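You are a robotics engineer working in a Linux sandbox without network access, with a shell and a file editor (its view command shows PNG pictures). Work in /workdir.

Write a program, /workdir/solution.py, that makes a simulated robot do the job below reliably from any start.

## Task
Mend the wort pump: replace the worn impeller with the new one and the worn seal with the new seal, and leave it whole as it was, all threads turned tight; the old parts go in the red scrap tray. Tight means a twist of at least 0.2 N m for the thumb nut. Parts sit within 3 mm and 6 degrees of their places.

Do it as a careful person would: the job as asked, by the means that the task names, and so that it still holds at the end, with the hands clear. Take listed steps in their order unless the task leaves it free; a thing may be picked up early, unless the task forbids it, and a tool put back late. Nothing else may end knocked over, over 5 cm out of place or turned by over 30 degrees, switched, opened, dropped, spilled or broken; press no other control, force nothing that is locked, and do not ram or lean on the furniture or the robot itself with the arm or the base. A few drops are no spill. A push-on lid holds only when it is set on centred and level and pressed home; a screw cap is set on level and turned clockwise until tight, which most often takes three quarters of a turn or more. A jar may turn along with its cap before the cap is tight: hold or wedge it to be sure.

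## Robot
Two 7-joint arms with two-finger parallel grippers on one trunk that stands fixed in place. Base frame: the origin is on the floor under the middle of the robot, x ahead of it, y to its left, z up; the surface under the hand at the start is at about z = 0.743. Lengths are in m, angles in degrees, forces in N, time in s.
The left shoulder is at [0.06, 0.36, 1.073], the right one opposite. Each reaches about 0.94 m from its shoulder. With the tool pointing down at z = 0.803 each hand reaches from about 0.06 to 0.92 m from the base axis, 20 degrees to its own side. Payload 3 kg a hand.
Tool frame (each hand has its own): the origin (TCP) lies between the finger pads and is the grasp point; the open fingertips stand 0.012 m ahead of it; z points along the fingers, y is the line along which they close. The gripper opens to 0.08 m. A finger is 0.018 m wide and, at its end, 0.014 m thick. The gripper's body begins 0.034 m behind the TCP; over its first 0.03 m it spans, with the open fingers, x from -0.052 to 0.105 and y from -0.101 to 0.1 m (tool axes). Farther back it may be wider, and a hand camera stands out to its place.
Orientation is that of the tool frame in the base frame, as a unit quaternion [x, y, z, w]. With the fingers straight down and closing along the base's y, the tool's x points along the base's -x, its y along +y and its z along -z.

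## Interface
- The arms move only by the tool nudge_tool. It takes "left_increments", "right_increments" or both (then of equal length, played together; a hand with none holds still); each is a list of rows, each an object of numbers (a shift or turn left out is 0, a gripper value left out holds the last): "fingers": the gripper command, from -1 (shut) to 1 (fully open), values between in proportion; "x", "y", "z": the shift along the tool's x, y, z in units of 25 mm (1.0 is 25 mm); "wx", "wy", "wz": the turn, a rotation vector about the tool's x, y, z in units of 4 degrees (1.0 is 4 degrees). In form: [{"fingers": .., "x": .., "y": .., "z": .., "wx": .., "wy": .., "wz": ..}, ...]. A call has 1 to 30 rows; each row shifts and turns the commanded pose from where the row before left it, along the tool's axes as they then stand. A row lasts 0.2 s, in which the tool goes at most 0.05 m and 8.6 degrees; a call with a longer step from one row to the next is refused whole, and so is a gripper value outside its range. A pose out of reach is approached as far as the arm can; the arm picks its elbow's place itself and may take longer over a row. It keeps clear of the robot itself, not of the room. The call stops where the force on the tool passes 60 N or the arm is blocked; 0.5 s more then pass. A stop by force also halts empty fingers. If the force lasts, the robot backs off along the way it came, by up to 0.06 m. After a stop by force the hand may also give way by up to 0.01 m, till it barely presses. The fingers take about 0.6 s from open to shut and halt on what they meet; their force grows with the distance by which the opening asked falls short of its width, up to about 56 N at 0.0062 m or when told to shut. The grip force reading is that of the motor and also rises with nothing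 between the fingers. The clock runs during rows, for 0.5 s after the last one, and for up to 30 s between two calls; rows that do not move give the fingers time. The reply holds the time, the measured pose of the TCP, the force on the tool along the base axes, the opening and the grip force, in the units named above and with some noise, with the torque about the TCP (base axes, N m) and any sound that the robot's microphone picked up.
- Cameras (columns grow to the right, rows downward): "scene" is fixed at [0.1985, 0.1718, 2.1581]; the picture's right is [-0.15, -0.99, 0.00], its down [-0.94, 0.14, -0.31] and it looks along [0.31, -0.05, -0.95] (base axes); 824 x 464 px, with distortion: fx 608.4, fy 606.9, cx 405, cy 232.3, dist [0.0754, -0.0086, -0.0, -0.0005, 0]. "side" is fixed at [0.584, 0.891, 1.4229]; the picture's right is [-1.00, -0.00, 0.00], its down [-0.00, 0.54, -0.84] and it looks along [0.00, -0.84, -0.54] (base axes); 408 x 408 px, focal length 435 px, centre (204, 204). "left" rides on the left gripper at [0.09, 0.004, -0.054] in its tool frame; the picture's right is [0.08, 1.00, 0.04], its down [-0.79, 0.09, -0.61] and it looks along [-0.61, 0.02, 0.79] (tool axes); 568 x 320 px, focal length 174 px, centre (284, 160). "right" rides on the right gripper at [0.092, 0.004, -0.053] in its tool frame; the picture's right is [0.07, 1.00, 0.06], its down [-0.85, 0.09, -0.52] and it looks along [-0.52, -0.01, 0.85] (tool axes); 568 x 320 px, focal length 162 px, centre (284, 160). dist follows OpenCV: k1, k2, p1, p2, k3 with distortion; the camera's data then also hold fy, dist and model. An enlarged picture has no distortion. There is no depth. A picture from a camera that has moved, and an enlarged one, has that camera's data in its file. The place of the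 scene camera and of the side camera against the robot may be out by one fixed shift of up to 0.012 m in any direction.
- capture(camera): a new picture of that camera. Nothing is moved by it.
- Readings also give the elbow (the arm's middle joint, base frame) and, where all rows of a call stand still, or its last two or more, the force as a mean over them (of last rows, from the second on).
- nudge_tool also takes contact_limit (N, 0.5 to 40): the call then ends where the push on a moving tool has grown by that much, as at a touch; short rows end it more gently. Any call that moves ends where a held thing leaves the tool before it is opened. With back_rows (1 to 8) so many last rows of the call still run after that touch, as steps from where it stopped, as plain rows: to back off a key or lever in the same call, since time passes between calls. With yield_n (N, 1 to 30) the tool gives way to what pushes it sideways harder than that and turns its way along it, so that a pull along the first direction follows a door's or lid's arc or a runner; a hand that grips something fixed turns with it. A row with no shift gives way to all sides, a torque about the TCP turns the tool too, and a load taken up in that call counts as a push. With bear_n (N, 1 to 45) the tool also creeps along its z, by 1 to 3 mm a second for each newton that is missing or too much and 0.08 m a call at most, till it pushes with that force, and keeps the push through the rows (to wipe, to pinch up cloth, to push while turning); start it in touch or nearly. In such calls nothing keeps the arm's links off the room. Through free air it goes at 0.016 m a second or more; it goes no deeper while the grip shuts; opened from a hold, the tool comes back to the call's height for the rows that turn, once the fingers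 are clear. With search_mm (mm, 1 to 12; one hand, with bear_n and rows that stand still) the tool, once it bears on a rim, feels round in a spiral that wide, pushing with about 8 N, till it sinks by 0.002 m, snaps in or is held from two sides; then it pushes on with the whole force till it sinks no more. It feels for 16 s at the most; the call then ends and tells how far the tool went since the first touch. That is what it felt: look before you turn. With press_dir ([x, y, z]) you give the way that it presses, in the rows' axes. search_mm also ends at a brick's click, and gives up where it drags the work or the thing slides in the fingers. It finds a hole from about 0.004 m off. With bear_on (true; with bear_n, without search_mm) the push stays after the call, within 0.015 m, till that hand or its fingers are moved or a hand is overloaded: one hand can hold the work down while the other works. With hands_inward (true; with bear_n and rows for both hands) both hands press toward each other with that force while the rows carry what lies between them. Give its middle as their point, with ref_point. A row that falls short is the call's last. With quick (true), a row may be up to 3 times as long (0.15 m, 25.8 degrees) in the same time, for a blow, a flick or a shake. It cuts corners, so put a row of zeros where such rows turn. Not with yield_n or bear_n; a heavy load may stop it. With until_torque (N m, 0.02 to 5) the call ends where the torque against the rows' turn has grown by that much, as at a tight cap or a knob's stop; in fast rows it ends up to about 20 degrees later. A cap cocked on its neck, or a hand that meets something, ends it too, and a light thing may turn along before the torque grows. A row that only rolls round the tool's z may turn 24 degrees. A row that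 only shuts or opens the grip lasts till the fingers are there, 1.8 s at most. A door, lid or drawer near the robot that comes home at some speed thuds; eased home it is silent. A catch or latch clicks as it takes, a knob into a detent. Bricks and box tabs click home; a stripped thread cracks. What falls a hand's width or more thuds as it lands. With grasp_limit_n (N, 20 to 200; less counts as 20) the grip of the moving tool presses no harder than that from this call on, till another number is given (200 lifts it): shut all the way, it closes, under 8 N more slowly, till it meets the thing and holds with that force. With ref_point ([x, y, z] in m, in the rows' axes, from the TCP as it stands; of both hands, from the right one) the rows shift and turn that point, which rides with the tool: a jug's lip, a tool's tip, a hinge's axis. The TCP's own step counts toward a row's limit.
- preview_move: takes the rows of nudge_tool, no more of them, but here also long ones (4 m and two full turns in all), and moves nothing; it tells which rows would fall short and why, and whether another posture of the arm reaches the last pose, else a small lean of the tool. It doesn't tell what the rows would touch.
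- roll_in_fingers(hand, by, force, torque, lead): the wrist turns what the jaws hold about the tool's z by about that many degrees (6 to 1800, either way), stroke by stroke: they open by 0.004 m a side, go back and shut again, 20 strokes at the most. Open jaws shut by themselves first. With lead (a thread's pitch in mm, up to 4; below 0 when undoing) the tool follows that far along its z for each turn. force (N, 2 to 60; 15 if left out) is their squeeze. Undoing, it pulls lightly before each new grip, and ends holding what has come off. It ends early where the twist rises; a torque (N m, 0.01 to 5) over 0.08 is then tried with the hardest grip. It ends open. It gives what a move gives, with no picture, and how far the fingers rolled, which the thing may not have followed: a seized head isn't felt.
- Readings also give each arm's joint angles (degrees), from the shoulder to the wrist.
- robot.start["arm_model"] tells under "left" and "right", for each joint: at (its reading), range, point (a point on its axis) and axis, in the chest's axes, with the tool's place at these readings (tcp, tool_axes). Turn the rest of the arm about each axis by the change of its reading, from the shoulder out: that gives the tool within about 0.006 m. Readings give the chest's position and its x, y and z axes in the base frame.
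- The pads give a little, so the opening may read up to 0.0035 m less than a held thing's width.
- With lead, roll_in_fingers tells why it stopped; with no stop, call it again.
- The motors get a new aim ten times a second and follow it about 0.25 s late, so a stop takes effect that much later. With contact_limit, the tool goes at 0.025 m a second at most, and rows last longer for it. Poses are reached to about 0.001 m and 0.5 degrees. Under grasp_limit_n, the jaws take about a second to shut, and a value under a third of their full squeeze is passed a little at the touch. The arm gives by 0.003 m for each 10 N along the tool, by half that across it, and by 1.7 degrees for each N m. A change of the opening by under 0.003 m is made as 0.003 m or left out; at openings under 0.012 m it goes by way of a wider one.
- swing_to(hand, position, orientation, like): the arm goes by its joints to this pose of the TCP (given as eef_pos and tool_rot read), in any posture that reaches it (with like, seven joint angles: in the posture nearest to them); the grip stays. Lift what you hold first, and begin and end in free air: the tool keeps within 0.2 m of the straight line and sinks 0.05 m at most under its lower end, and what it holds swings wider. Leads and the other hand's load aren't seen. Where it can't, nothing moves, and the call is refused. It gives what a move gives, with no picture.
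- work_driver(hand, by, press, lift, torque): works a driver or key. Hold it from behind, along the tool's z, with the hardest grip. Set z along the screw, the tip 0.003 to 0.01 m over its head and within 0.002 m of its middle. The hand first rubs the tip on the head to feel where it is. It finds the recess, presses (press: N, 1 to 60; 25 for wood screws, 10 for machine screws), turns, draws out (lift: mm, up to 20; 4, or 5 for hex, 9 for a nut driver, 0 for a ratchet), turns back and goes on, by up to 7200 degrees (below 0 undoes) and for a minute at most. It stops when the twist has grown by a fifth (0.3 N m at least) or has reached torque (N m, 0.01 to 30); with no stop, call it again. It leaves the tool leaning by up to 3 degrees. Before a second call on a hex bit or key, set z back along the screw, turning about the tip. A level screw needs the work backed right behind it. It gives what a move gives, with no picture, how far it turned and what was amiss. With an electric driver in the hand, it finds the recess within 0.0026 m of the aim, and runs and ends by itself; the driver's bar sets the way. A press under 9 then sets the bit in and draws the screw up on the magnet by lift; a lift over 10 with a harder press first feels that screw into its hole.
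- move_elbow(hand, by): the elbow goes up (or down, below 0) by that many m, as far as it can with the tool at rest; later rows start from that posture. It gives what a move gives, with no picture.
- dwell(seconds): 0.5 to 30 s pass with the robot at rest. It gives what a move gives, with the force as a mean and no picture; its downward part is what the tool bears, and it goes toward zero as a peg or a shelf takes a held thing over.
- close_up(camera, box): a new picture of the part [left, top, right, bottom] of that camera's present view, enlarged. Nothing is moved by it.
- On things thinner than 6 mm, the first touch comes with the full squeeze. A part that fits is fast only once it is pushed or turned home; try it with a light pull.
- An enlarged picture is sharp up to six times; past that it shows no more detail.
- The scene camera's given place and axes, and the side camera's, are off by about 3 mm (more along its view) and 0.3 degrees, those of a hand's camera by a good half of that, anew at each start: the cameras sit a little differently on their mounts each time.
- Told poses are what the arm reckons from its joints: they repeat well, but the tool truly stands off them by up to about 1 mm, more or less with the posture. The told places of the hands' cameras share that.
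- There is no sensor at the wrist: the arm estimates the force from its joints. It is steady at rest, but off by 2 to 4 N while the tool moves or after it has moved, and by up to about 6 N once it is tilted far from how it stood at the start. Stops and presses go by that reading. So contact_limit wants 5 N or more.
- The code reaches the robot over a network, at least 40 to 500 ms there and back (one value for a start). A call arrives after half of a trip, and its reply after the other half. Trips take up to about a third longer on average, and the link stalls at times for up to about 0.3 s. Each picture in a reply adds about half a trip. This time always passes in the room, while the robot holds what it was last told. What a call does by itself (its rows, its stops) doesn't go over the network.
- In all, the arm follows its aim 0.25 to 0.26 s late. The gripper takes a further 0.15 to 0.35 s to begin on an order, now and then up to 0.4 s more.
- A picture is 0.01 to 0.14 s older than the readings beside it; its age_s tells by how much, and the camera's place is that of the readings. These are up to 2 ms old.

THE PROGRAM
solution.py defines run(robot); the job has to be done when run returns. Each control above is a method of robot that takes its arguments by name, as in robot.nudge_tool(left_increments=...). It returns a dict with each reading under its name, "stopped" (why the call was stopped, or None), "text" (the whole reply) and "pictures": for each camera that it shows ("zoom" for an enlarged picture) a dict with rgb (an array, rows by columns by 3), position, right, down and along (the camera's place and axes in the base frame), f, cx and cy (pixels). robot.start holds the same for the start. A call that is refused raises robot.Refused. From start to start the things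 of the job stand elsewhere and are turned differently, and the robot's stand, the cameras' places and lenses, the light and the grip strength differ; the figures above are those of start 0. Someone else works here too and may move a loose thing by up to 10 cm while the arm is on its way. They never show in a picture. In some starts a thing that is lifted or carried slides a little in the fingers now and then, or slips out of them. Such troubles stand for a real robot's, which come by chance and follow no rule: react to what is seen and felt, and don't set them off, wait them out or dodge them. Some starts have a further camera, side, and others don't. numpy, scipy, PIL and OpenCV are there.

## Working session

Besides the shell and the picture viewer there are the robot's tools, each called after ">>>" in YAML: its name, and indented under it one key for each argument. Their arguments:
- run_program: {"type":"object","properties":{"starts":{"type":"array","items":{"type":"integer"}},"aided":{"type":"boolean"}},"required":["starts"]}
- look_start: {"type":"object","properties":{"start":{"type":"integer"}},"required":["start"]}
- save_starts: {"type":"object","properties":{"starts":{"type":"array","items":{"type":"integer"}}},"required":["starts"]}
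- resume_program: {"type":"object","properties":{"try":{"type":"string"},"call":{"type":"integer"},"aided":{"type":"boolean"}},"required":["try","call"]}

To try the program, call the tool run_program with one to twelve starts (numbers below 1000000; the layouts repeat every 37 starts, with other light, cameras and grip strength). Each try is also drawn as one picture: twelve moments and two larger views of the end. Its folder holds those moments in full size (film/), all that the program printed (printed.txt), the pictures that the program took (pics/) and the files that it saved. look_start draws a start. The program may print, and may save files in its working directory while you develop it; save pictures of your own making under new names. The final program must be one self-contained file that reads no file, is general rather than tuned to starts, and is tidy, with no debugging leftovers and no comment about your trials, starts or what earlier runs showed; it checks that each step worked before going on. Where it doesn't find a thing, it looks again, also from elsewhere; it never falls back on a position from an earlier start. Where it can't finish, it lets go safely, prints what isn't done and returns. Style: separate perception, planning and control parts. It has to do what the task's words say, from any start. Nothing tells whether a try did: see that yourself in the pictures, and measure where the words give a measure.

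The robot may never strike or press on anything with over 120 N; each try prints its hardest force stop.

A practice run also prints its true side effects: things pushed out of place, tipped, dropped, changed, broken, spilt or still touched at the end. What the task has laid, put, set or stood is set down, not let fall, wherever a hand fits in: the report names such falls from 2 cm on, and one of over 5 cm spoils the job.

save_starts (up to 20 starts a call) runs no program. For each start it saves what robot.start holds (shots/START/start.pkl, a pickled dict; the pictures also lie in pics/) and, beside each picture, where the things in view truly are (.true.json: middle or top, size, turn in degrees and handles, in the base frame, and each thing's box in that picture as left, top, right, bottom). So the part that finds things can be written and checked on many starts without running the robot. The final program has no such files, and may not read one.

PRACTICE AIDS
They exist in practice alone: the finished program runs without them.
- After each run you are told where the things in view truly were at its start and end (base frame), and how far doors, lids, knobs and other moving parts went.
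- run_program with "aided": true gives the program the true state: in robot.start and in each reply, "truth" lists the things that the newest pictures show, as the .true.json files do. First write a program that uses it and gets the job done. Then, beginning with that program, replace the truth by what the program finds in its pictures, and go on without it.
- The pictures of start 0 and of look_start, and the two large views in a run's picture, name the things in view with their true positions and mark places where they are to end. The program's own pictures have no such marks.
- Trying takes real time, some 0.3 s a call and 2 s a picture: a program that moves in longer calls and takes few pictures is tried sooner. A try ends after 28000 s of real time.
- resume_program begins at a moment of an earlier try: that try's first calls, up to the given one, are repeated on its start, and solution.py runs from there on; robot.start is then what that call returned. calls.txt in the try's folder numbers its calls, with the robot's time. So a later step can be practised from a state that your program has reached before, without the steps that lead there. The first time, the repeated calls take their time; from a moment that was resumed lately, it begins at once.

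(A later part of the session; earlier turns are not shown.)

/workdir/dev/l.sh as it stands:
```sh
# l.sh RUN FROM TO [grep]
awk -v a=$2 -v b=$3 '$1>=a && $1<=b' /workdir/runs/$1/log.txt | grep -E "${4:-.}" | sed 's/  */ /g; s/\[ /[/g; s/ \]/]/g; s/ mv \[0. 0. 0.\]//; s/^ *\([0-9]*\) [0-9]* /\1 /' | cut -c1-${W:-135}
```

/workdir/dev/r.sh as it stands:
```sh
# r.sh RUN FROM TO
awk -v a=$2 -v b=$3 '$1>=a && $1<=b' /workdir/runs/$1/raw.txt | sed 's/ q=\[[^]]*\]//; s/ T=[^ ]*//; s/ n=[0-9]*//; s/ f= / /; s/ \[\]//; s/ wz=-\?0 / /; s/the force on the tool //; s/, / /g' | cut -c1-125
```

```bash
cd /workdir; cat src/5_handling.py
```

```text
# ======================================================================================================
# The job
# ======================================================================================================

# The share of a part's outline that must show: where the part is expected, anywhere else, and to need no further look.
SEEN, FOUND, SURE = 0.5, 0.65, 0.75
HOVER = 0.06                # how far above a grip the hand looks at the part
TRIES = 5


def attempt(action, *arguments):
    """Returns what went wrong, or None. A picture that nothing can be fitted to counts as a setback too."""
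    try:
        action(*arguments)
    except (Trouble, ValueError, IndexError) as setback:
        print(f'Setback: {setback}.')
        return setback
    return None


def gather(looks):
    """The sightings of one look after another, until one is beyond doubt."""
    sightings = []
    for look in looks:
        sightings += look
        if any(sighting.support > SURE for sighting in look):
            break
    return sightings


class Handler:
    """Finds, takes, carries and sets down parts with either hand. One hand works at a time; the other rests."""

    def __init__(self, robot):
        link = Link(robot)
        self.arms = {side: Arm(link, side) for side in SIDES}
        self.cameras = {side: Camera(link, side, arm) for side, arm in self.arms.items()}
        self.scene = Camera(link, 'scene')
        self.bench = None
        self.overview = None    # the scene camera's view of the table as it was at first
        self.balked = None      # the held part, if it met something where it was to be set down
        self.mirages = []       # the tops of sightings that did not bear a nearer look

    @property
    def fitter(self):
        """The arm that works on the pump."""
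        return self.nearest_arm(self.bench.pump.studs(0))

    def reaches(self, first):
        return [first.reach] + [arm.reach for arm in self.arms.values() if arm is not first]

    def nearest_arm(self, points):
        return min(self.arms.values(), key=lambda arm: apart(points, arm.reach.shoulder).max())

    def rest(self, but=None):
        for arm in self.arms.values():
            if arm is not but and apart(arm.pos, arm.reach.rest().pos) > 0.03:
                arm.travel(*plan_path(arm.reach, arm.aim, arm.reach.rest(), self.bench))

    def go(self, arm, goal, opening=None):
        self.rest(but=arm)
        arm.travel(*plan_path(arm.reach, arm.aim, goal, self.bench, arm.hold), opening)

    def can_carry(self, arm, goal):
        """A steep lean may bring a joint to its end: then the robot is asked."""
        return abs(goal.lean) < 25 or arm.can_fly(plan_path(arm.reach, arm.aim, raised(goal, HOVER), self.bench, arm.hold) + [goal])

    # ---- Looking

    def calibrate(self):
        """Draw both hands back and see by their fingers how their cameras sit."""
        for side, arm in self.arms.items():
            camera, rest = self.cameras[side], arm.reach.rest()
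            for yaw in (0, 40, -40):
                arm.fly([rest._replace(yaw=yaw)], 0.08)
                error = camera_error(camera.close(arm.pos, 0.036))
                if error is not None:
                    camera.error = camera.error + error
                    break

    def survey(self):
        """Find the pump, the tray and the room on the table. Returns the tops of the nuts."""
        for guess in pump_candidates(self.scene.whole()):
            view = self.scene.close(guess.axis(0.17), 0.1)
            found = measure_pump([view], guess, 0.008, 0)
            if found:
                break
        else:
            raise Trouble('the pump was not seen')
        rough = found[0]
        self.map_bench(rough)
        self.bench.parts = [Part('cover', COVER, rough.scale, Seat(rough.axis(COVER_Z + 0.02), 0.0))]
        arm, views = self.fitter, []
        for yaw in sorted(arm.reach.yaws(rough.foot, 120, rough.outlet + 60), reverse=arm.side == 'left'):
            self.go(arm, Pose(rough.axis(COVER_Z) + 0.07 * UP, yaw, 0.0), 0.08)
            views.append(self.cameras[arm.side].close(rough.axis(NUT_SEATED_Z), 0.065))
        found = measure_pump(views, rough, 0.028, 0.028)
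        if not found:
            raise Trouble('the pump could not be measured')
        seen, knobs = found
        lean = least_lean(arm.reach, [seen.axis(COVER_Z)])
        top_z = self.feel_height(arm, [seen.axis(COVER_Z)], lean)
        spots = plan_spots([arm.reach], Part('fingers', NUT, 1), self.bench)
        table_z = self.feel_height(arm, [at(spot, seen.foot[2]) for spot in spots], lean)
        pump = Pump(at(seen.foot, table_z), (top_z - table_z) / COVER_Z, seen.outlet)
        self.scene.error = self.scene.error + fixed_camera_error(view, rough, pump)
        self.map_bench(pump)
        return knobs + pump.axis(COVER_Z) - seen.axis(COVER_Z)

    def map_bench(self, pump):
        self.rest()
        self.overview = self.scene.whole()
        views = [self.overview] + [view for camera in self.cameras.values() for view in (camera.first, camera.whole())
                                   if view.shows(table_round(pump)).mean() > 0.2]
        tray = next(filter(None, (find_tray(view, pump) for view in views)), None)
        if not tray:
            raise Trouble('the scrap tray was not seen')
        floor = box_of_shifts((tray.length / 2 - 0.01, tray.width / 2 - 0.01, 0), 0.02) @ about_z(tray.yaw).T
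        known = [(*point, 0.005) for point in tray.middle + floor + TRAY_H * UP]
        for arm in self.arms.values():
            arm.reach.table_z = pump.foot[2]
        self.bench = Bench(pump, tray, [], *map_table(views, pump, known + [(*pump.axis(COVER_Z), PLATE_R * pump.scale)]))

    def feel_height(self, arm, points, lean):
        """The height of a surface, felt with the fingertips at one of these points where it was seen."""
        for point in points:
            pose = touch_pose(arm.reach, point, lean)
            self.go(arm, raised(pose, 0.04), 0.012)
            if not arm.creep(raised(pose, 0.008)):
                arm.touch(raised(pose, -0.012))
            if not arm.push(0.004) and abs(arm.pos[2] - pose.pos[2]) < 0.008:
                return point[2] + arm.pos[2] - pose.pos[2]
        raise Trouble('nothing was felt where a surface was seen')

    def unclaimed(self, part, sightings):
        """The fair sightings over the table that are not of another part of the same kind."""
        others = [other for other in self.bench.parts if other is not part and other.kind is part.kind and not other.lost]
        return [seen for seen in sightings if seen.support > SEEN and apart(self.bench.spots, seen.top).min() < 0.15
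                and all(apart(seen.top - part.height / 2 * seen.axes[:, 2], other.middle) > part.radius for other in others)]

    def accept(self, part, sightings):
        """Put the part where it was best seen. Returns whether it was seen at all."""
        if sightings:
            part.top, part.axes, _ = max(sightings, key=lambda sighting: sighting.support)
            part.felt = part.lost = False
            part.fitted = part.kind is not NUT and self.bench.pump.carries(part)
        return bool(sightings)

    def glimpse(self, arm, part):
        """Sightings of a part from the hand that hovers over it. To count as newly fallen, it must be well seen."""
        view = self.cameras[arm.side].close(part.middle, part.radius + 0.03)
        if part.kind is SEAL:
            return self.unclaimed(part, find_ring(view, part, part.top, self.bench.table_z + np.array([0, TRAY_FLOOR, REST_H])))
        tilts = sorted(TILTS[part.kind], key=lambda tilt: abs(tilt - part.tilt))
        place = at(part.middle, part.top[2] - part.rise(tilts[0]))
        finders = [partial(find_resting, tilt=tilt, place=place, reach=0.025) for tilt in tilts]
        sightings = gather(self.unclaimed(part, find(view, part)) for find in ([finders[0], find_drawn] if part.fitted else finders))
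        return [seen for seen in sightings if seen.support > FOUND or tilt_of(seen.axes) < part.tilt + 30]

    def look_on_pump(self, part):
        """See how a part lies on the pump, from further sides if need be. Returns whether it is there."""
        def look_from(yaw):
            self.go(arm, Pose(above, yaw, 0.0), 0.08)
            return self.glimpse(arm, part)

        arm, above = self.fitter, part.seat.top + (HOVER + FINGERTIP) * UP
        yaws = sorted(arm.reach.yaws(above, 90, arm.aim.yaw), key=lambda yaw: abs(yaw - arm.aim.yaw))
        return self.accept(part, gather(map(look_from, yaws)))

    def confirm(self, arm, part, learn=False):
        """Sight a part; where its place was known by touch and it is seen near there, that place stands.

        With learn, the difference is put down to the camera.
        """
        top, axes, felt = part.top, part.axes, part.felt
        if not self.accept(part, self.glimpse(arm, part)):
            return False
        if felt and np.linalg.norm(top - part.top) < (0.005 if learn else 0.002):
            if learn:
                self.cameras[arm.side].learn(top - part.top)
            part.top, part.felt = top, True
            if part.kind is NUT or np.abs(axes - part.axes).max() < 0.025:
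                part.axes = axes
        return True

    def search(self, part):
        """Look for a part: in its seat if it was lost near there, where the scene has changed, and then all over."""
        last = part.top, part.axes
        if part.lost and apart(part.top, part.seat.top) < 0.06 and not self.doubt(part.seat.top):
            part.top, part.axes = part.seat.top, about_z(part.seat.yaw)
            if self.look_on_pump(part):
                return
        part.top, part.axes = last
        self.rest()
        changes = find_changes(self.overview, self.scene.whole(), self.bench.table_z + 0.025) if part.lost else []
        likely, every = plan_search(part, self.bench, changes)
        passes = ((likely, False), (likely[:4], True), (every, False), (every, True))
        for patches, from_hands in passes if len(self.mirages) < 3 * TRIES else ():
            looks = (self.scan(self.camera_over(place, from_hands), part, place, reach) for place, reach in patches)
            if self.accept(part, [sighting for sighting in gather(looks) if sighting.support > FOUND]):
                return
        raise Missing(f'the {part.name} was not found')

    def doubt(self, top):
        return 0.1 * sum(np.linalg.norm(top - mirage) < 0.01 for mirage in self.mirages)

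    def camera_over(self, place, from_hands):
        """Get a free view of the place, for the scene camera or for that of the nearer hand. Returns the camera."""
        if not from_hands:
            self.rest()
            return self.scene
        arm = self.nearest_arm(place)
        self.go(arm, plan_lookout(arm.reach, place, self.bench), 0.08)
        return self.cameras[arm.side]

    def scan(self, camera, part, place, reach):
        """Sightings of a part on one patch. A seal is put half way between its floor and the height of its rest."""
        def on_its_floor(top, axes, support):
            top = view.at_height(top, top[2] + max(self.bench.floor_z(top) - place[2], REST_H / 2 * (part.kind is SEAL)))
            return Sighting(top, axes, support - self.doubt(top))

        view = camera.close(place, max(reach, 0.12) + max(part.radius, part.height))
        return gather(self.unclaimed(part, [on_its_floor(*seen) for seen in find_resting(view, part, tilt, place, reach)])
                      for tilt in (TILTS[part.kind] if reach < 0.1 or apart(place, part.top) < 0.3 else (0,)))

    def gauge(self, arm):
        """See how the held part sits, and follow what it has slid since the last look. Seen end on, its swing does not show."""
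        part, before = arm.hold.part, arm.hold.seen
        view = self.cameras[arm.side].close(part.middle, part.radius + 0.02)
        vague = part.fallen or (part.worn and part.kind is IMPELLER)
        for sunk, least in ((0, SURE if vague else SEEN), (0.016, SURE if vague else FOUND)):
            top, axes, support = find_held(view, part, part.top - sunk * UP, part.axes)[0]
            if support > least:
                break
        else:
            arm.shut()
            return
        if part.kind is SEAL:
            part.top, part.axes = top, axes
        elif before:
            sight, shift = unit(top - view.place), top - arm.pos - arm.axes @ before[0]
            swing = np.eye(3) if abs(sight @ part.axes[:, 2]) > 0.93 else axes @ (arm.axes @ before[1]).T
            if np.linalg.norm(np.cross(shift, sight)) < 0.0008 and np.linalg.norm(swing[:2, 2]) < 0.03:
                return
            part.top, part.axes = part.top + shift, swing @ part.axes
        arm.hold = Hold(part, arm.pos, arm.axes, ((top - arm.pos) @ arm.axes, arm.axes.T @ axes))

    def check_tray(self, arm):
        """Look at the tray from the hand that holds a part over it. Returns whether it is seen in its place."""
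        bench = self.bench
        tray = find_tray_again(self.cameras[arm.side].whole(), bench.pump, bench.tray)
        if tray and apart(tray.middle, bench.tray.middle) < 0.012 and abs(tray.yaw - bench.tray.yaw) < 8:
            return True
        if not tray:
            self.park(arm, [arm.reach])
            self.rest()
            tray = find_tray_again(self.scene.whole(), bench.pump, bench.tray)
        if not tray:
            raise Trouble('the scrap tray was not seen')
        bench.move_tray(tray)
        return False

    # ---- Moving parts

    def grasp(self, arm, part, grip):
        """Go down to the grip and shut. Returns whether the part is held; if not, the hand is open above it again."""
        above, width = arm.aim, width_in(grip, part)
        arm.move(raised(grip, 0.035))
        arm.creep(grip)
        if arm.pos[2] < grip.pos[2] + 0.003 and abs(arm.shut() - width) < 0.0015 + 0.06 * width:
            if part.kind is not SEAL:
                part.top = part.top + arm.centred(part.middle) - part.middle
            arm.hold = Hold(part, arm.pos, arm.axes)
            self.gauge(arm)
            return True
        arm.open(opening_for(part))
        arm.move(above)
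        return False

    def seize(self, part, first, lean=0, cost=None):
        """Grip a part where it stands, with this arm if that can. Returns the arm that holds it."""
        misses, failed = 0, []
        for _ in range(2 * TRIES):
            grip, planned = plan_grip(self.reaches(first), part, self.bench, lean, cost, failed), part.top
            arm = grip and self.arms[grip.reach.side]
            if grip and attempt(self.go, arm, raised(grip.pose, HOVER), opening_for(part)):
                failed.append(grip.pose)
            elif not grip or misses == 2 or not (self.confirm(arm, part) or part.fitted and not part.fallen):
                self.mirages.append(planned)
                part.lost, misses, failed = True, 0, failed + [grip.pose] if grip else []
                self.search(part)
            elif np.linalg.norm(planned - part.top) < 0.015:
                pose = amend_grip(grip, part, self.bench)
                if pose and self.grasp(arm, part, pose):
                    return arm
                misses, failed = misses + 1, failed + [grip.pose]
        raise Trouble(f'the {part.name} could not be gripped')

    def bring(self, part, arm, lean=0, cost=None):
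        """Get a part into this hand with about this lean, if need be by way of a place that is handier."""
        for _ in range(TRIES):
            taker = self.seize(part, arm, lean, cost)
            if taker is arm and abs(arm.hold.lean - lean) + arm.hold.tilt * (part.kind is not SEAL) < 8:
                return
            self.park(taker, [taker.reach, arm.reach])
        raise Trouble(f'the {part.name} could not be got into the {arm.side} hand')

    def let_go(self, arm, opening=None):
        """Stop pressing, open and rise."""
        opening = opening or opening_for(arm.hold.part)
        arm.ease()
        arm.open(opening)
        arm.fly([raised(arm.aim, 0.005), raised(arm.aim, 0.015), raised(arm.aim, HOVER)])

    def set_down(self, arm, pose):
        """Stand the held part where this pose was to put it, and see that it is there.

        A part that meets the table early in a second place hangs lower than was thought; so does a cover held by a lug.
        """
        part = arm.hold.part
        foot = arm.hold.placed(pose.pos, tool_axes(pose))[0] - arm.hold.depth * UP
        self.gauge(arm)
        pose = arm.hold.pose_for(foot + arm.hold.depth * UP, pose.yaw)
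        arm.move(raised(pose, 0.03))
        if not arm.creep(raised(pose, 0.012)):
            arm.touch(raised(pose, -0.015))
        elif not (part is self.balked or part.kind is COVER and arm.hold.tilt > 15):
            self.balked = part
            self.bench.shun(foot, part.radius + 0.02)
            raise Trouble(f'something is in the way of the {part.name}')
        self.balked = None
        self.let_go(arm)
        part.top = at(part.middle if part.fallen else part.foot, foot[2] + part.height)
        part.axes, part.felt = about_z(part.yaw), part.kind in (NUT, COVER)
        if not (self.confirm(arm, part, learn=abs(arm.aim.lean) < 18) or part.kind is SEAL and self.wipe_off(arm, part)):
            part.lost = True
            self.search(part)

    def wipe_off(self, arm, seal):
        """A seal that is not seen where it was let go may cling to a pad. Returns whether it is there afterwards."""
        arm.move(raised(arm.aim, 0.015 - HOVER))
        arm.touch(raised(arm.aim, -0.025))
        arm.push(0.003)
        arm.open(opening_for(seal) + 0.01)
        self.let_go(arm, opening_for(seal))
        return self.confirm(arm, seal)

    def park(self, arm, reaches):
        """Stand the held part on the table where these arms can take it."""
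        for spot in plan_spots(reaches, arm.hold.part, self.bench):
            pose = plan_set_down(arm.reach, arm.hold, arm.aim.yaw, [spot], self.bench)
            if pose and self.can_carry(arm, pose):
                try:
                    self.go(arm, raised(pose, HOVER))
                except Trouble:
                    self.bench.shun(spot, 0.07 if arm.hold else 0.0)
                    raise
                return self.set_down(arm, pose)
        raise Trouble(f'no room to put the {arm.hold.part.name} down')

    def free_hands(self):
        """Get the hands empty and clear of the work. A part may not have sat in the hand as was thought."""
        for arm in self.arms.values():
            if apart(arm.pos, arm.reach.rest().pos) > 0.03 or arm.hold:
                arm.take_aim()
                part = arm.hold and arm.hold.part
                if part and not part.fitted:
                    arm.move(arm.reach.nearest(raised(arm.aim, HOVER)), step=0.004)
                    self.park(arm, [arm.reach])
                    part.felt = False
                else:
                    self.let_go(arm, min(arm.width + 0.008, 0.08))

    def lower_loads(self):
        """As a last resort, leave what is still held on whatever is under it."""
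        for arm in self.arms.values():
            if arm.hold:
                arm.touch(arm.aim._replace(pos=at(arm.aim.pos, self.bench.table_z)))
                self.let_go(arm)

    def recover(self):
        """After a mishap: free the hands, search for what is lost, and take a nut that has fallen on the pump off it."""
        self.free_hands()
        for part in self.bench.parts if self.bench else []:
            if part.lost:
                self.search(part)
            if part.kind is NUT and not part.fitted and self.bench.pump.carries(part):
                arm = self.seize(part, self.fitter)
                self.park(arm, [arm.reach])

    def scrap(self, part):
        """Put a part into the tray, from the hand that holds it or from the table."""
        for _ in range(2 * TRIES):
            nearest = self.nearest_arm(self.bench.tray.middle)
            places = tray_places(nearest.reach, part, self.bench.tray)
            arm = next((arm for arm in self.arms.values() if arm.hold), None)
            if not arm and self.bench.in_tray(part.middle, part.radius):
                return
            arm = arm or self.seize(part, nearest, least_lean(nearest.reach, places[:1], 0.008))
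            pose = plan_set_down(arm.reach, arm.hold, arm.aim.yaw, places, self.bench)
            if not (pose and self.can_carry(arm, pose)):
                self.park(arm, [arm.reach, nearest.reach])
                continue
            self.go(arm, raised(pose, HOVER))
            if self.check_tray(arm):
                self.set_down(arm, pose)
        raise Trouble(f'the {part.name} did not get into the tray')
```

```bash
cd /workdir; cat src/6_job.py
```

```text
TIGHT = 0.3         # the twist that a tight nut must bear, in N m: more than is asked, since the reading is rough
LIGHT, FIRM = 0.009, 0.042      # how far the hand lags behind its aim in a light push and in a firm one
NUT_GRIP = 30       # the squeeze for running a nut down: the pads slip before the thread is strained, in N


class Repair:
    """The steps of the job."""

    def __init__(self, robot):
        self.hands = Handler(robot)
        self.parts = {}

    bench = property(lambda self: self.hands.bench)
    pump = property(lambda self: self.bench.pump)
    fitter = property(lambda self: self.hands.fitter)

    def steps(self):
        nuts = [f'nut {number}' for number in (1, 2, 3)]
        return ([('survey the table', self.survey)]
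                + [(f'take {nut} off', self.remove_nut, nut) for nut in nuts]
                + [('take the cover off', self.remove_cover),
                   ('scrap the worn impeller', self.scrap_impeller), ('scrap the worn seal', self.scrap_seal),
                   ('fit the new impeller', self.fit_impeller), ('fit the new seal', self.fit_seal),
                   ('see that the impeller is still home', self.press_impeller), ('put the cover on', self.fit_cover)]
                + [(f'put {nut} on', self.fit_nut, nut) for nut in nuts]
                + [('tighten the nuts', self.tighten, nuts), ('draw the hands back', self.hands.rest)])

    def survey(self):
        self.hands.calibrate()
        knobs = self.hands.survey()
        bench, pump = self.bench, self.pump
        impeller_seat, seal_seat = Seat(pump.axis(IMPELLER_Z), pump.outlet + 23), Seat(pump.axis(SEAT_Z + SEAL.height), 0.0)
        parts = [(f'nut {index + 1}', NUT, Seat(top, 0.0)) for index, top in enumerate(knobs)]
        parts += [('cover', COVER, Seat(pump.axis(COVER_Z), pump.outlet)),
                  ('worn impeller', IMPELLER, impeller_seat), ('worn seal', SEAL, seal_seat)]
        bench.parts = [Part(name, kind, pump.scale, seat, fitted=True) for name, kind, seat in parts]
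        for part in (Part('new impeller', IMPELLER, pump.scale, impeller_seat), Part('new seal', SEAL, pump.scale, seal_seat)):
            self.hands.search(part)
            bench.adopt(part)
        self.parts = {part.name: part for part in bench.parts}

    # ---- Nuts

    def reach_for_nut(self, nut, undoing):
        """Plan the strokes and bring the open fingers round the knob, ready for the first."""
        strokes = plan_strokes(self.hands.reaches(self.fitter), nut.top, self.bench.posts(nut))
        arm = self.hands.arms[strokes.reach.side]
        grip = Pose(nut.top - nut.grip_depth * UP, strokes.low if undoing else strokes.high, strokes.lean)
        self.hands.go(arm, raised(grip, 0.035), nut.grip_width + 0.008)
        arm.move(raised(grip, 0.02))
        if arm.creep(raised(grip, 0.004)):
            raise Trouble(f'the fingers did not get round {nut.name}')
        return arm, strokes

    @staticmethod
    def surround_nut(arm, nut, yaw):
        """Turn the open fingers back to this yaw and lower them round the knob."""
        if arm.aim.yaw != yaw:
            arm.roll(yaw)
        arm.move(arm.aim._replace(pos=nut.top - nut.grip_depth * UP))

    @staticmethod
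    def grip_nut(arm, nut, force):
        if abs(arm.shut(force) - nut.grip_width) > 0.003:
            raise Trouble(f'{nut.name} is not between the fingers')
        nut.top = arm.centred(nut.top)

    @staticmethod
    def release_nut(arm, nut):
        """Returns the twist that the nut bore: by so much the reading falls as the fingers open."""
        nut.top, twist = arm.centred(nut.top), arm.twist
        arm.open(nut.grip_width + 0.008)
        twist -= arm.twist
        arm.fly([arm.aim._replace(pos=nut.top + 0.003 * UP)])
        return twist

    def remove_nut(self, name):
        nut, entered = self.parts[name], self.pump.axis(NUT_ENTERED_Z)[2]
        if not nut.fitted:
            return
        arm, (_, _, low, high) = self.reach_for_nut(nut, True)
        for _ in range(int(12 * 360 / (high - low))):
            self.surround_nut(arm, nut, low)
            self.grip_nut(arm, nut, FULL_GRIP)
            rise = np.clip(entered - nut.top[2], 0, PITCH * (high - low) / 360)
            arm.roll(high, rise)
            nut.top = nut.top + rise * UP
            if arm.push(-0.004) and arm.push(-0.008):
                break
            self.release_nut(arm, nut)
        else:
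            raise Trouble(f'{name} does not come off')
        nut.seat = Seat(at(nut.top, entered), 0.0)
        nut.top, nut.fitted = arm.pos + nut.grip_depth * UP, False
        arm.hold = Hold(nut, arm.pos, arm.axes)
        arm.move(raised(arm.aim, 0.025))
        self.hands.gauge(arm)
        self.hands.park(arm, [arm.reach])

    def fit_nut(self, name):
        nut = self.parts[name]
        seat = nut.seat.top
        if not nut.fitted:
            reach, lean, _, high = plan_strokes(self.hands.reaches(self.fitter), seat, self.bench.posts(nut))
            arm = self.hands.arms[reach.side]
            self.hands.bring(nut, arm, lean)
            self.hands.go(arm, raised(arm.hold.pose_for(seat, high), 0.06))
            self.hands.gauge(arm)
            _, _, low, high = plan_strokes([reach], seat, self.bench.posts(nut), [arm.hold.lean])
            self.enter(arm, arm.hold.pose_for(seat, high), 0.003, 10)
            arm.follow([raised(arm.hold.pose_for(nut.top, yaw), -0.002 - PITCH * (high - yaw) / 360)
                        for yaw in np.arange(high, low, -8)], until_torque=1.0)
            if arm.push(-0.008):
                raise Trouble(f'{name} did not catch its thread')
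            nut.top, nut.axes, nut.fitted = seat - PITCH * (high - arm.aim.yaw) / 360 * UP, np.eye(3), True
            self.release_nut(arm, nut)
        self.wind_down(nut, nut.top[2] - self.pump.axis(NUT_SEATED_Z + 0.0015)[2], NUT_GRIP)

    def wind_down(self, nut, depth, force):
        """Turn a nut clockwise as far as would sink it by this depth. Returns the twist that it bore at the end."""
        arm, (_, _, low, high) = self.reach_for_nut(nut, False)
        count, twist = int(np.ceil(360 * depth / PITCH / (high - low))), 0.0
        for _ in range(count):
            self.surround_nut(arm, nut, high)
            self.grip_nut(arm, nut, force)
            arm.roll(high - 360 * depth / PITCH / count, -depth / count)
            nut.top = at(nut.top, max(nut.top[2] - depth / count, self.pump.axis(NUT_SEATED_Z)[2]))
            twist = self.release_nut(arm, nut)
        return twist

    def feel_gaps(self, nuts):
        """How far each nut stands above the cover, by touching their tops and the cover's."""
        tops = [part.top for part in [self.parts['cover']] + nuts]
        lean = least_lean(self.fitter.reach, tops)
        inlet, *heights = (self.hands.feel_height(self.fitter, [top], lean) for top in tops)
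        for nut, height in zip(nuts, heights):
            nut.top = at(nut.top, height)
        return np.array(heights) - inlet + (COVER_Z - NUT_SEATED_Z) * self.pump.scale

    def tighten(self, names):
        """Bring the nuts to one height and go round them a little at a time, until each has twice borne the twist.

        A nut that got ahead of the others would tip the cover, and be forced back when they follow.
        """
        nuts = [self.parts[name] for name in names]
        gaps, proofs = self.feel_gaps(nuts), np.zeros(len(nuts))
        depths = gaps - min(gaps.min(), 0.0003)
        for lap in range(2 * TRIES):
            proofs += [self.wind_down(nut, depth, NUT_GRIP + 4 * lap) > TIGHT for nut, depth in zip(nuts, depths)]
            if proofs.min() >= 2:
                break
            depths = np.full(len(nuts), PITCH * (60 + 7 * lap) / 360)
        if proofs.min() < 2 or self.feel_gaps(nuts).max() > 0.0015:
            raise Trouble('the nuts do not get tight on the cover')

    # ---- Cover and impeller

    def enter(self, arm, home, depth, force):
        """Lower the held part toward its home pose, feeling for the way in, until it is less than depth above it."""
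        self.hands.go(arm, raised(home, depth + 0.02))
        arm.touch(raised(home, -0.004))
        if arm.pos[2] > home.pos[2] + depth:
            arm.push(0.003)
        if arm.pos[2] > home.pos[2] + depth:
            arm.feel_for_hole(force, 5)
        if not home.pos[2] - 0.003 < arm.pos[2] < home.pos[2] + depth:
            raise Trouble(f'the {arm.hold.part.name} does not find its way in')

    def press_home(self, home, opening, lag):
        """Press with the fingertips until the hand lags by so much at most. Returns whether it stalls at the home pose."""
        arm = self.fitter
        self.hands.go(arm, raised(home, 0.03), opening)
        arm.touch(home)
        stalled = arm.press(home, lag)
        arm.move(raised(home, 0.03))
        return stalled

    def over_seat(self, part, period):
        """Carry the held part over its seat and see how it sits in the hand. Returns the hand's pose for home."""
        arm, (top, yaw) = self.fitter, part.seat
        poses = [arm.hold.pose_for(top, turned) for turned in arm.reach.yaws(top, period, yaw - arm.hold.turn)]
        home = best_pose(arm.reach, poses, self.bench.posts(part), opening_for(part))
        if not home:
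            raise Trouble(f'the {part.name} sits badly in the hand')
        self.hands.go(arm, raised(home, 0.07))
        self.hands.gauge(arm)
        return arm.hold.pose_for(top, home.yaw + wrap(yaw - arm.hold.turn - home.yaw, period))

    def cover_grip_cost(self, pose):
        """The camera should face the cover's three lugs, and the wrist must have that turn over the pump too."""
        turn = wrap(pose.yaw - self.parts['cover'].yaw)
        over = [Pose(self.pump.foot, yaw, 0.0) for yaw in self.fitter.reach.yaws(self.pump.foot, 360, self.pump.outlet + turn)]
        return abs(turn) / 60 if over and self.fitter.reach.strain(over[0]) < 0.93 else np.inf

    def draw_off(self, part, height, cost=None):
        """Grip a part of the pump and pull it to this height over its seat. If it was there, the grip tells best where that is."""
        arm = self.hands.seize(part, self.fitter, cost=cost)
        if np.linalg.norm(part.top - part.seat.top) < 0.003:
            part.seat = Seat(part.top, part.yaw)
        if part.kind is IMPELLER:
            self.deepen_grip(arm, part)
        rise = max(part.seat.top[2] + height - part.top[2], 0.01)
        if arm.move(raised(arm.aim, arm.lag + rise), step=0.004) or arm.lag < -0.003:
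            raise Trouble(f'the {part.name} does not come off')
        part.fitted = False
        return arm

    @staticmethod
    def deepen_grip(arm, impeller):
        """The fingers reach only the top of a seated impeller: one that sits tight is drawn a little and taken lower down."""
        start = arm.pos[2]
        if arm.push(-0.02):
            return
        for _ in range(TRIES):
            if arm.pos[2] < start + 0.01:
                arm.push(-0.006)
        arm.ease()
        if impeller.top[2] < impeller.seat.top[2] + 0.03:
            arm.open(impeller.grip_width + 0.008)
            arm.creep(raised(arm.aim, -0.009))
            arm.hold = Hold(impeller, arm.pos, arm.axes)
            arm.shut()

    def expect(self, part):
        if not self.hands.look_on_pump(part):
            part.lost = True
            raise Trouble(f'the {part.name} was not seen on the pump')

    def remove_cover(self):
        if self.parts['cover'].fitted:
            arm = self.draw_off(self.parts['cover'], 0.035, self.cover_grip_cost)
            self.hands.park(arm, [arm.reach])

    def fit_cover(self):
        arm, cover = self.fitter, self.parts['cover']
        self.hands.bring(cover, arm, cost=self.cover_grip_cost)
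        self.insert(cover, self.over_seat(cover, 360), 0.005, 20, 0.012)
        self.expect(cover)
        seated = apart(cover.top, cover.seat.top) < 0.003 or self.press_top(cover, LIGHT)
        if not seated or abs(wrap(cover.yaw - cover.seat.yaw)) > 10:
            raise Trouble('the cover does not sit as it did')

    def scrap_impeller(self):
        worn = self.parts['worn impeller']
        if worn.fitted:
            self.draw_off(worn, 0.08)
            self.parts['new impeller'].seat = worn.seat
        self.hands.scrap(worn)

    def fit_impeller(self):
        impeller = self.parts['new impeller']
        if impeller.fitted:
            arm = self.draw_off(impeller, 0.08)
            self.hands.park(arm, [arm.reach])
        self.hands.bring(impeller, self.fitter)
        self.insert(impeller, self.over_seat(impeller, 60), impeller.height - 0.002, 30, FIRM)
        self.press_impeller()

    def press_impeller(self):
        if not self.press_top(self.parts['new impeller'], FIRM):
            raise Trouble('the new impeller is not home')

    def insert(self, part, home, depth, force, lag):
        """Enter the held part, push it home and let go."""
        arm = self.fitter
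        self.enter(arm, home, depth, force)
        if not arm.press(home, lag):
            raise Trouble(f'the {part.name} does not go home')
        self.hands.let_go(arm)
        part.top, part.axes, part.fitted = part.seat.top, about_z(part.yaw), True

    def press_top(self, part, lag):
        return self.press_home(Pose(part.seat.top + FINGERTIP * UP, self.fitter.aim.yaw, 0.0), 0.012, lag)

    # ---- Seals

    def over_spigot(self, across, height):
        """The fitter's pose with its fingertips at this height of the pump, either side of the axis in this direction."""
        reach, point = self.fitter.reach, self.pump.axis(height) + FINGERTIP * UP
        return min((Pose(point, yaw, 0.0) for yaw in reach.yaws(point, 180, across + 90)), key=reach.strain)

    def grip_rim(self, seal, way, height):
        """Close the fingers lightly on either side of the spigot. Returns whether the seal is between them.

        They are told to close only a little, since a seal that tips between them would be flung.
        """
        arm, grip, width = self.fitter, self.over_spigot(way, height), 2 * seal.radius
        self.hands.go(arm, raised(grip, 0.04), width + 0.01)
        return not arm.creep(grip) and abs(arm.shut(20, width - 0.004) - width) < 0.003

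    def release_rim(self, seal):
        self.hands.let_go(self.fitter, 2 * seal.radius + 0.008)

    def lift_seal(self, seal, way, height, rise, shift):
        """Take a seal by its rim with the fingertips at this height of the pump, lift it, shift it this way and let go."""
        arm = self.fitter
        if self.grip_rim(seal, way, height):
            up = raised(arm.aim, rise)
            arm.follow(line(arm.aim, up, 0.005, 8) + [shifted(up, share * shift * heading(way)) for share in (0, 0.5, 1)])
        self.release_rim(seal)

    def shove_seal(self, seal):
        """Push a seal that hangs on the spigot farther off centre, until there is room for a finger inside its high side.

        If it catches, the finger lifts it a little.
        """
        arm, way, off_centre = self.fitter, bearing(seal.top - self.pump.foot), apart(seal.top, self.pump.foot)
        pose = self.over_spigot(way + 90, SPIGOT_Z + 0.002)
        start, end = (shifted(pose, (offset - seal.radius - 0.009) * heading(way))
                      for offset in (off_centre - 0.003, max(0.0195 * seal.scale, off_centre + 0.003)))
        self.hands.go(arm, raised(start, 0.03), 0.0)
        if not arm.creep(start):
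            if arm.creep(end, 0.003):
                arm.move(shifted(arm.aim, 0.001 * heading(way) + 0.003 * UP), step=0.001)
                arm.creep(raised(end, 0.003), 0.003)
            arm.move(shifted(arm.aim, -0.002 * heading(way)))

    def pick_seal_off(self, seal):
        """Take a seal off the pump by its wall. One that is round the spigot is first lifted on top of it, off centre."""
        arm = self.fitter
        for _ in range(2 * TRIES):
            grip = plan_perched_grip(arm.reach, seal, self.bench)
            if grip:
                pose, opening = grip
                self.hands.go(arm, raised(pose, HOVER), opening)
                if self.hands.grasp(arm, seal, pose):
                    seal.fitted = False
                    if not arm.creep(raised(arm.aim, 0.04)):
                        return
                    seal.fitted = True
                    self.hands.let_go(arm)
            elif 0.005 < apart(seal.top, self.pump.foot):
                self.shove_seal(seal)
            else:
                self.lift_seal(seal, self.pump.outlet + BETWEEN_STUDS[0], SEAT_Z - 0.002, 0.0135 * seal.scale, 0.008)
            self.expect(seal)
        raise Trouble(f'the {seal.name} does not come off')

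    def scrap_seal(self):
        worn = self.parts['worn seal']
        if worn.fitted:
            if not worn.felt:
                self.expect(worn)
            self.pick_seal_off(worn)
        self.hands.scrap(worn)

    def fit_seal(self):
        """Lay the seal on the pump, then coax it over the spigot according to how it is seen to lie.

        One that stays a little cocked, or does not follow a light push, may just be a tight fit.
        One that has gone out of sight when pressed may have slipped past its seat, and is lifted and pressed again.
        """
        seal, cocked, pressed, lifted = self.parts['new seal'], 5, 0, False
        if not seal.fitted:
            self.hands.bring(seal, self.fitter)
            self.lay_seal(seal)
        for _ in range(2 * TRIES):
            self.expect(seal)
            sunk = self.pump.axis(SPIGOT_Z)[2] - seal.foot[2]
            dip = seal.radius * np.sin(np.radians(seal.tilt))
            slope = bearing(seal.top - self.pump.foot + seal.radius * seal.axes[:, 2])
            low = self.pump.between_studs(slope)
            if plan_perched_grip(self.fitter.reach, seal, self.bench):
                self.pick_seal_off(seal)
                self.lay_seal(seal)
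            elif seal.tilt > cocked and sunk + dip > 0.0035:
                self.level_seal(seal, slope, sunk, dip)
                cocked = seal.tilt + 2 if seal.tilt < 8 else 5
            elif not self.press_seal(seal, low, FIRM if pressed + (sunk - dip > 0.001) > 1 else LIGHT):
                self.centre_seal(seal, low)
                pressed += 1
            else:
                seal.top, seal.axes = seal.seat.top, np.eye(3)
                if not (self.hands.look_on_pump(seal) or lifted):
                    self.lift_seal(seal, low, FLANGE_Z + 0.001, 0.008, 0.0)
                    lifted = True
                elif seal.tilt < 4:
                    return
        raise Trouble('the new seal does not go home')

    def lay_seal(self, seal):
        """Lower the seal round the impeller as far as the finger inside it can go, and let it slide down."""
        arm, impeller = self.fitter, self.parts['new impeller']
        top = impeller.top + (FINGERTIP + 0.0008 + seal.grip_depth) * UP
        poses = [arm.hold.pose_for(top, yaw) for yaw in arm.reach.yaws(top, 10)]
        pose = best_pose(arm.reach, poses, self.pump_studs(), 0.012)
        if not pose:
            raise Trouble('the new seal sits badly in the hand')
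        self.hands.go(arm, raised(pose, 0.025))
        self.hands.gauge(arm)
        pose = arm.hold.pose_for(top, pose.yaw)
        arm.move(raised(pose, 0.012))
        arm.creep(pose._replace(pos=at(pose.pos, impeller.top[2] + FINGERTIP + 0.0008)))
        self.hands.let_go(arm, 0.012)
        seal.top, seal.fitted = self.pump.axis(SPIGOT_Z), True

    def level_seal(self, seal, way, sunk, dip):
        """Take a cocked seal by its rim, across its slope, and set its low side on the spigot, so that it swings level."""
        arm = self.fitter
        if self.grip_rim(seal, self.pump.between_studs(way + 90), SPIGOT_Z - 0.004):
            start, aside = arm.aim, -0.0045 * heading(way)
            for share, rise in ((0, dip + 0.001), (1, dip + 0.001), (0.8, -0.002), (0.4, 0.0)):
                arm.move(shifted(start, share * aside + (sunk + rise) * UP), step=0.002)
            arm.stir(0.003, 0.0025)
        self.release_rim(seal)

    def centre_seal(self, seal, way):
        """Take a seal that lies on top of the spigot by its rim and rub it round until it slips down."""
        if self.grip_rim(seal, way, SPIGOT_Z - 0.004):
            self.fitter.stir(0.003, 0.0025)
        self.release_rim(seal)

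    def press_seal(self, seal, way, lag):
        """Press on the seal's wall in two directions. Returns whether it is home in both."""
        return all(self.press_home(self.over_spigot(across, SEAT_Z + SEAL.height), 2 * seal.radius - seal.grip_width, lag)
                   for across in (way, self.pump.between_studs(way + 90)))

    def pump_studs(self):
        return np.column_stack([self.pump.studs(STUD_Z), np.full(3, 0.003)])


def run(robot):
    repair = Repair(robot)
    hands, steps, setbacks = repair.hands, repair.steps(), []
    while steps and len(setbacks) < TRIES and not any(isinstance(setback, Missing) for setback in setbacks):
        setback = (setbacks and attempt(hands.recover)) or attempt(*steps[0][1:])
        steps, setbacks = (steps, setbacks + [setback]) if setback else (steps[1:], [])
    if not steps:
        print('The pump is mended.')
        return
    for action in (hands.free_hands, hands.lower_loads, hands.rest) if hands.bench else ():
        attempt(action)
    print('Not done: ' + ', '.join(step[0] for step in steps) + '.')
```

```bash
cd /workdir; sh dev/l.sh 094_start104 295 560 | cut -c1-200 | head -120
```

```text
295 accept True worn impeller [0.678 0.343 0.872] tilt 0/0 ERR [0. 1. 0.5] dy -10.7 mv [0.5 0.5 0.] confirm 0.77
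300 gauge l y-38 l0 w40.0 worn impeller [0.678 0.343 0.872] tilt 0/0 ERR [-0.2 0.7 0.5] dy -9.7 sup 0.50
300 grasp True l y-38 l0 w40.0 worn impeller [0.678 0.343 0.872] tilt 0/0 ERR [-0.2 0.7 0.5] dy -9.7 
303 !MOVED thumb nut [0.62 0.154 0.765] -> [0.616 0.088 0.767] -66.0 88.0 168
303 !MOVED worn impeller [0.678 0.342 0.951] -> [0.715 0.186 0.767] -81.0 -27.0 89
303 TEXT heard: thud
303 TROUBLE the worn impeller slipped out of the fingers
314 accept False worn impeller [0.573 0.223 0.952] tilt 0/89 ERR [-142.2 37.3 185.1] dy -3.6 search 0.00
317 accept True worn impeller [0.662 0.312 0.768] tilt 74/89 ERR [-53.3 125.5 0.9] dy 24.0 mv [103.3 75.4 -198.7] search 0.81
317 ===== scrap the worn impeller
324 accept False worn impeller [0.678 0.343 0.872] tilt 0/89 ERR [-37.2 156.7 104.5] dy -3.7 look_on_pump 0.00
332 accept False worn impeller [0.662 0.312 0.768] tilt 74/89 ERR [-53.3 125.5 0.9] dy 24.0 search 0.00
338 accept True worn impeller [0.768 0.347 0.764] tilt 76/89 ERR [53. 160.9 -3.] dy 18.2 mv [93.9 67.7 -4.7] search 0.98
346 accept False worn impeller [0.768 0.347 0.764] tilt 76/89 ERR [53. 160.9 -3.] dy 18.2 search 0.00
349 accept True worn impeller [0.729 0.315 0.769] tilt 76/89 ERR [14. 129. 1.8] dy 13.1 mv [-60.4 -54.1 4.7] search 0.75
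355 accept False worn impeller [0.678 0.343 0.872] tilt 0/89 ERR [-37.2 156.7 104.5] dy -3.7 look_on_pump 0.00
364 accept False worn impeller [0.729 0.315 0.769] tilt 76/89 ERR [14. 129. 1.8] dy 13.1 search 0.00
370 accept True worn impeller [0.768 0.347 0.765] tilt 77/89 ERR [53. 160.7 -2.5] dy 2.9 mv [60.7 54. -4.7] search 0.80
378 accept False worn impeller [0.768 0.347 0.765] tilt 77/89 ERR [53. 160.7 -2.5] dy 2.9 search 0.00
389 accept True worn impeller [0.767 0.346 0.764] tilt 75/89 ERR [52. 160.4 -3.3] dy 29.7 mv [-1.8 -0.4 0.] search 0.72
397 accept False worn impeller [0.767 0.346 0.764] tilt 75/89 ERR [52. 160.4 -3.3] dy 29.7 search 0.00
407 accept True worn impeller [0.731 0.302 0.769] tilt 76/89 ERR [16.3 115.6 1.7] dy 12.9 mv [-56.7 -66.9 4.7] search 0.69
413 accept False worn impeller [0.678 0.343 0.872] tilt 0/89 ERR [-37.2 156.7 104.5] dy -3.7 look_on_pump 0.00
421 accept False worn impeller [0.731 0.302 0.769] tilt 76/89 ERR [16.3 115.6 1.7] dy 12.9 search 0.00
433 accept False worn impeller [0.731 0.302 0.769] tilt 76/89 ERR [16.3 115.6 1.7] dy 12.9 search 0.00
465 accept True worn impeller [0.996 0.302 0.768] tilt 87/89 ERR [280.8 116.1 0.8] dy 22.0 mv [283.8 -16.9 -4.7] search 0.74
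470 accept False worn impeller [0.996 0.302 0.768] tilt 87/89 ERR [280.8 116.1 0.8] dy 22.0 search 0.00
473 accept True worn impeller [0.991 0.3 0.769] tilt 91/89 ERR [275.9 113.6 2.3] dy 18.9 mv [15.3 16.2 0.] search 0.78
481 accept False worn impeller [0.991 0.3 0.769] tilt 91/89 ERR [275.9 113.6 2.3] dy 18.9 search 0.00
492 accept True worn impeller [0.991 0.3 0.77] tilt 92/89 ERR [275.6 114. 2.6] dy -9.6 mv [-0.3 0.7 0.] search 0.74
500 accept False worn impeller [0.991 0.3 0.77] tilt 92/89 ERR [275.6 114. 2.6] dy -9.6 search 0.00
510 accept True worn impeller [0.709 0.412 0.772] tilt 87/89 ERR [-6. 225.6 5.4] dy 0.3 mv [-321.6 109.4 4.7] search 0.68
511 TEXT stopped in row 11 (left hand): the force on the tool passed its limit at 74 N (the readings are from after the stop); the comm
511 TROUBLE the left hand was stopped on its way: stopped in row 11 (left hand): the force on the tool passed its limit at 74 N (the re
511 TROUBLE the worn impeller could not be gripped
514 ===== scrap the worn impeller
515 TEXT stopped in row 5 (left hand): the force on the tool passed its limit at 72 N (the readings are from after the stop); the comma
515 TROUBLE the left hand was stopped on its way: stopped in row 5 (left hand): the force on the tool passed its limit at 72 N (the rea
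516 TEXT stopped in row 3 (left hand): the force on the tool passed its limit at 72 N (the readings are from after the stop); the comma
516 TROUBLE the left hand was stopped on its way: stopped in row 3 (left hand): the force on the tool passed its limit at 72 N (the rea
517 TEXT stopped in row 3 (left hand): the force on the tool passed its limit at 71 N (the readings are from after the stop); the comma
517 TROUBLE the left hand was stopped on its way: stopped in row 3 (left hand): the force on the tool passed its limit at 71 N (the rea
519 TEXT stopped in row 4 (left hand): the force on the tool passed its limit at 70 N (the readings are from after the stop); the comma
519 TROUBLE the left hand was stopped on its way: stopped in row 4 (left hand): the force on the tool passed its limit at 70 N (the rea
520 TEXT stopped in row 3 (left hand): the force on the tool passed its limit at 68 N (the readings are from after the stop); the comma
520 TROUBLE the left hand was stopped on its way: stopped in row 3 (left hand): the force on the tool passed its limit at 68 N (the rea
522 TEXT stopped in row 4 (left hand): the force on the tool passed its limit at 72 N (the readings are from after the stop); the comma
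522 TROUBLE the left hand was stopped on its way: stopped in row 4 (left hand): the force on the tool passed its limit at 72 N (the rea
523 TEXT stopped in row 3 (left hand): the force on the tool passed its limit at 69 N (the readings are from after the stop); the comma
523 TROUBLE the left hand was stopped on its way: stopped in row 3 (left hand): the force on the tool passed its limit at 69 N (the rea
525 TEXT stopped in row 4 (left hand): the force on the tool passed its limit at 60 N (the readings are from after the stop); the comma
525 TROUBLE the left hand was stopped on its way: stopped in row 4 (left hand): the force on the tool passed its limit at 60 N (the rea
526 TEXT stopped in row 3 (left hand): the force on the tool passed its limit at 75 N (the readings are from after the stop); the comma
526 TROUBLE the left hand was stopped on its way: stopped in row 3 (left hand): the force on the tool passed its limit at 75 N (the rea
527 TEXT stopped in row 3 (left hand): the force on the tool passed its limit at 74 N (the readings are from after the stop); the comma
527 TROUBLE the left hand was stopped on its way: stopped in row 3 (left hand): the force on the tool passed its limit at 74 N (the rea
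527 TROUBLE the worn impeller could not be gripped
530 ===== scrap the worn impeller
531 TEXT stopped in row 5 (left hand): the force on the tool passed its limit at 74 N (the readings are from after the stop); the comma
531 TROUBLE the left hand was stopped on its way: stopped in row 5 (left hand): the force on the tool passed its limit at 74 N (the rea
532 TEXT stopped in row 3 (left hand): the force on the tool passed its limit at 72 N (the readings are from after the stop); the comma
532 TROUBLE the left hand was stopped on its way: stopped in row 3 (left hand): the force on the tool passed its limit at 72 N (the rea
534 TEXT stopped in row 4 (left hand): the force on the tool passed its limit at 74 N (the readings are from after the stop); the comma
534 TROUBLE the left hand was stopped on its way: stopped in row 4 (left hand): the force on the tool passed its limit at 74 N (the rea
535 TEXT stopped in row 3 (left hand): the force on the tool passed its limit at 72 N (the readings are from after the stop); the comma
535 TROUBLE the left hand was stopped on its way: stopped in row 3 (left hand): the force on the tool passed its limit at 72 N (the rea
536 TEXT stopped in row 3 (left hand): the force on the tool passed its limit at 69 N (the readings are from after the stop); the comma
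536 TROUBLE the left hand was stopped on its way: stopped in row 3 (left hand): the force on the tool passed its limit at 69 N (the rea
538 TEXT stopped in row 4 (left hand): the force on the tool passed its limit at 71 N (the readings are from after the stop); the comma
538 TROUBLE the left hand was stopped on its way: stopped in row 4 (left hand): the force on the tool passed its limit at 71 N (the rea
539 TEXT stopped in row 3 (left hand): the force on the tool passed its limit at 72 N (the readings are from after the stop); the comma
539 TROUBLE the left hand was stopped on its way: stopped in row 3 (left hand): the force on the tool passed its limit at 72 N (the rea
541 TEXT stopped in row 4 (left hand): the force on the tool passed its limit at 71 N (the readings are from after the stop); the comma
541 TROUBLE the left hand was stopped on its way: stopped in row 4 (left hand): the force on the tool passed its limit at 71 N (the rea
542 TEXT stopped in row 3 (left hand): the force on the tool passed its limit at 71 N (the readings are from after the stop); the comma
542 TROUBLE the left hand was stopped on its way: stopped in row 3 (left hand): the force on the tool passed its limit at 71 N (the rea
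544 TEXT stopped in row 4 (left hand): the force on the tool passed its limit at 76 N (the readings are from after the stop); the comma
544 TROUBLE the left hand was stopped on its way: stopped in row 4 (left hand): the force on the tool passed its limit at 76 N (the rea
544 TROUBLE the worn impeller could not be gripped
547 ===== scrap the worn impeller
548 TEXT stopped in row 5 (left hand): the force on the tool passed its limit at 73 N (the readings are from after the stop); the comma
548 TROUBLE the left hand was stopped on its way: stopped in row 5 (left hand): the force on the tool passed its limit at 73 N (the rea
549 TEXT stopped in row 3 (left hand): the force on the tool passed its limit at 71 N (the readings are from after the stop); the comma
549 TROUBLE the left hand was stopped on its way: stopped in row 3 (left hand): the force on the tool passed its limit at 71 N (the rea
551 TEXT stopped in row 4 (left hand): the force on the tool passed its limit at 60 N (the readings are from after the stop); the comma
551 TROUBLE the left hand was stopped on its way: stopped in row 4 (left hand): the force on the tool passed its limit at 60 N (the rea
552 TEXT stopped in row 3 (left hand): the force on the tool passed its limit at 74 N (the readings are from after the stop); the comma
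552 TROUBLE the left hand was stopped on its way: stopped in row 3 (left hand): the force on the tool passed its limit at 74 N (the rea
553 TEXT stopped in row 3 (left hand): the force on the tool passed its limit at 70 N (the readings are from after the stop); the comma
553 TROUBLE the left hand was stopped on its way: stopped in row 3 (left hand): the force on the tool passed its limit at 70 N (the rea
554 TEXT stopped in row 3 (left hand): the force on the tool passed its limit at 70 N (the readings are from after the stop); the comma
554 TROUBLE the left hand was stopped on its way: stopped in row 3 (left hand): the force on the tool passed its limit at 70 N (the rea
556 TEXT stopped in row 4 (left hand): the force on the tool passed its limit at 70 N (the readings are from after the stop); the comma
556 TROUBLE the left hand was stopped on its way: stopped in row 4 (left hand): the force on the tool passed its limit at 70 N (the rea
557 TEXT stopped in row 3 (left hand): the force on the tool passed its limit at 68 N (the readings are from after the stop); the comma
557 TROUBLE the left hand was stopped on its way: stopped in row 3 (left hand): the force on the tool passed its limit at 68 N (the rea
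559 TEXT stopped in row 4 (left hand): the force on the tool passed its limit at 73 N (the readings are from after the stop); the comma
559 TROUBLE the left hand was stopped on its way: stopped in row 4 (left hand): the force on the tool passed its limit at 73 N (the rea
560 TEXT stopped in row 3 (left hand): the force on the tool passed its limit at 71 N (the readings are from after the stop); the comma
560 TROUBLE the left hand was stopped on its way: stopped in row 3 (left hand): the force on the tool passed its limit at 71 N (the rea
560 TROUBLE the worn impeller could not be gripped
```

```bash
cd /workdir; sh dev/r.sh 094_start104 500 520 | cut -c1-330; ls runs 2>/dev/null | tail -3; ls -d */ ; ls */094_start104 | head -30
```

```text
502 l dz=2.7 f=1.0 p=[0.7992 0.3131 1.1105] F=[0.4 0.4 0.0] w=0.08 
504 l dz=-0.1 f=1.0 p=[0.7604 0.3615 1.1109] F=[0.3 -0.9 -0.8] w=0.08 
506 l dz=125.2 wz=-15 f=1.0 p=[0.7043 0.3697 0.9852] F=[-0.8 2.4 0.3] w=0.08 
508 l dz=-10.8 p=[0.7041 0.3697 0.9964] F=[-0.4 1.5 -1.9] w=0.08 
509 l dz=0.0 wz=-30 f=1.0 p=[0.7037 0.4304 0.9959] F=[-0.1 3.4 1.4] w=0.08 
511 l dz=147.0 wz=-24 f=0.398 p=[0.7112 0.416 0.8735] F=[-2.3 4.6 2.5] w=0.0563 : passed its limit at 74 N (the reading
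512 l dz=0.0 wz=1 p=[0.711 0.4162 0.8752] F=[-1.8 5.9 5.8] w=0.0563 
513 l dz=0.0 f=0.607 [200] p=[0.7109 0.4162 0.8752] F=[-0.1 4.4 -0.2] w=0.0638 
514 l dz=-54.6 p=[0.7108 0.4153 0.9332] F=[1.2 1.8 0.6] w=0.0641 
515 l dz=87.3 f=0.398 p=[0.711 0.4145 0.8744] F=[-0.7 2.0 4.6] w=0.0563  passed its limit at 72 N (the readings
516 l dz=33.3 f=0.398 p=[0.7118 0.4164 0.8738] F=[-3.7 3.7 6.1] w=0.0563  passed its limit at 72 N (the readings
517 l dz=33.5 f=0.398 p=[0.713 0.4175 0.8728] F=[-2.2 3.6 6.4] w=0.0563  passed its limit at 71 N (the readings
518 l dz=-45.3 wz=1 p=[0.7125 0.4168 0.922] F=[-0.2 1.7 1.3] w=0.056 
519 l dz=77.5 wz=-1 f=0.398 p=[0.7119 0.4168 0.8733] F=[-1.3 4.1 3.9] w=0.056  passed its limit at 70 N (the readings
520 l dz=33.2 f=0.398 p=[0.7133 0.4188 0.8724] F=[-0.6 5.2 5.2] w=0.056  passed its limit at 68 N (the readings
094_start96
094_start97
094_start98
__pycache__/
dev/
pics/
runs/
shots/
src/
start0/
view/
calls.txt
film
film.png
log.txt
pics
printed.txt
raw.txt
rec.pkl
solution.py
state_0.pkl
state_116.pkl
state_194.pkl
state_272.pkl
state_291.pkl
state_317.pkl
state_39.pkl
state_514.pkl
state_530.pkl
state_547.pkl
```

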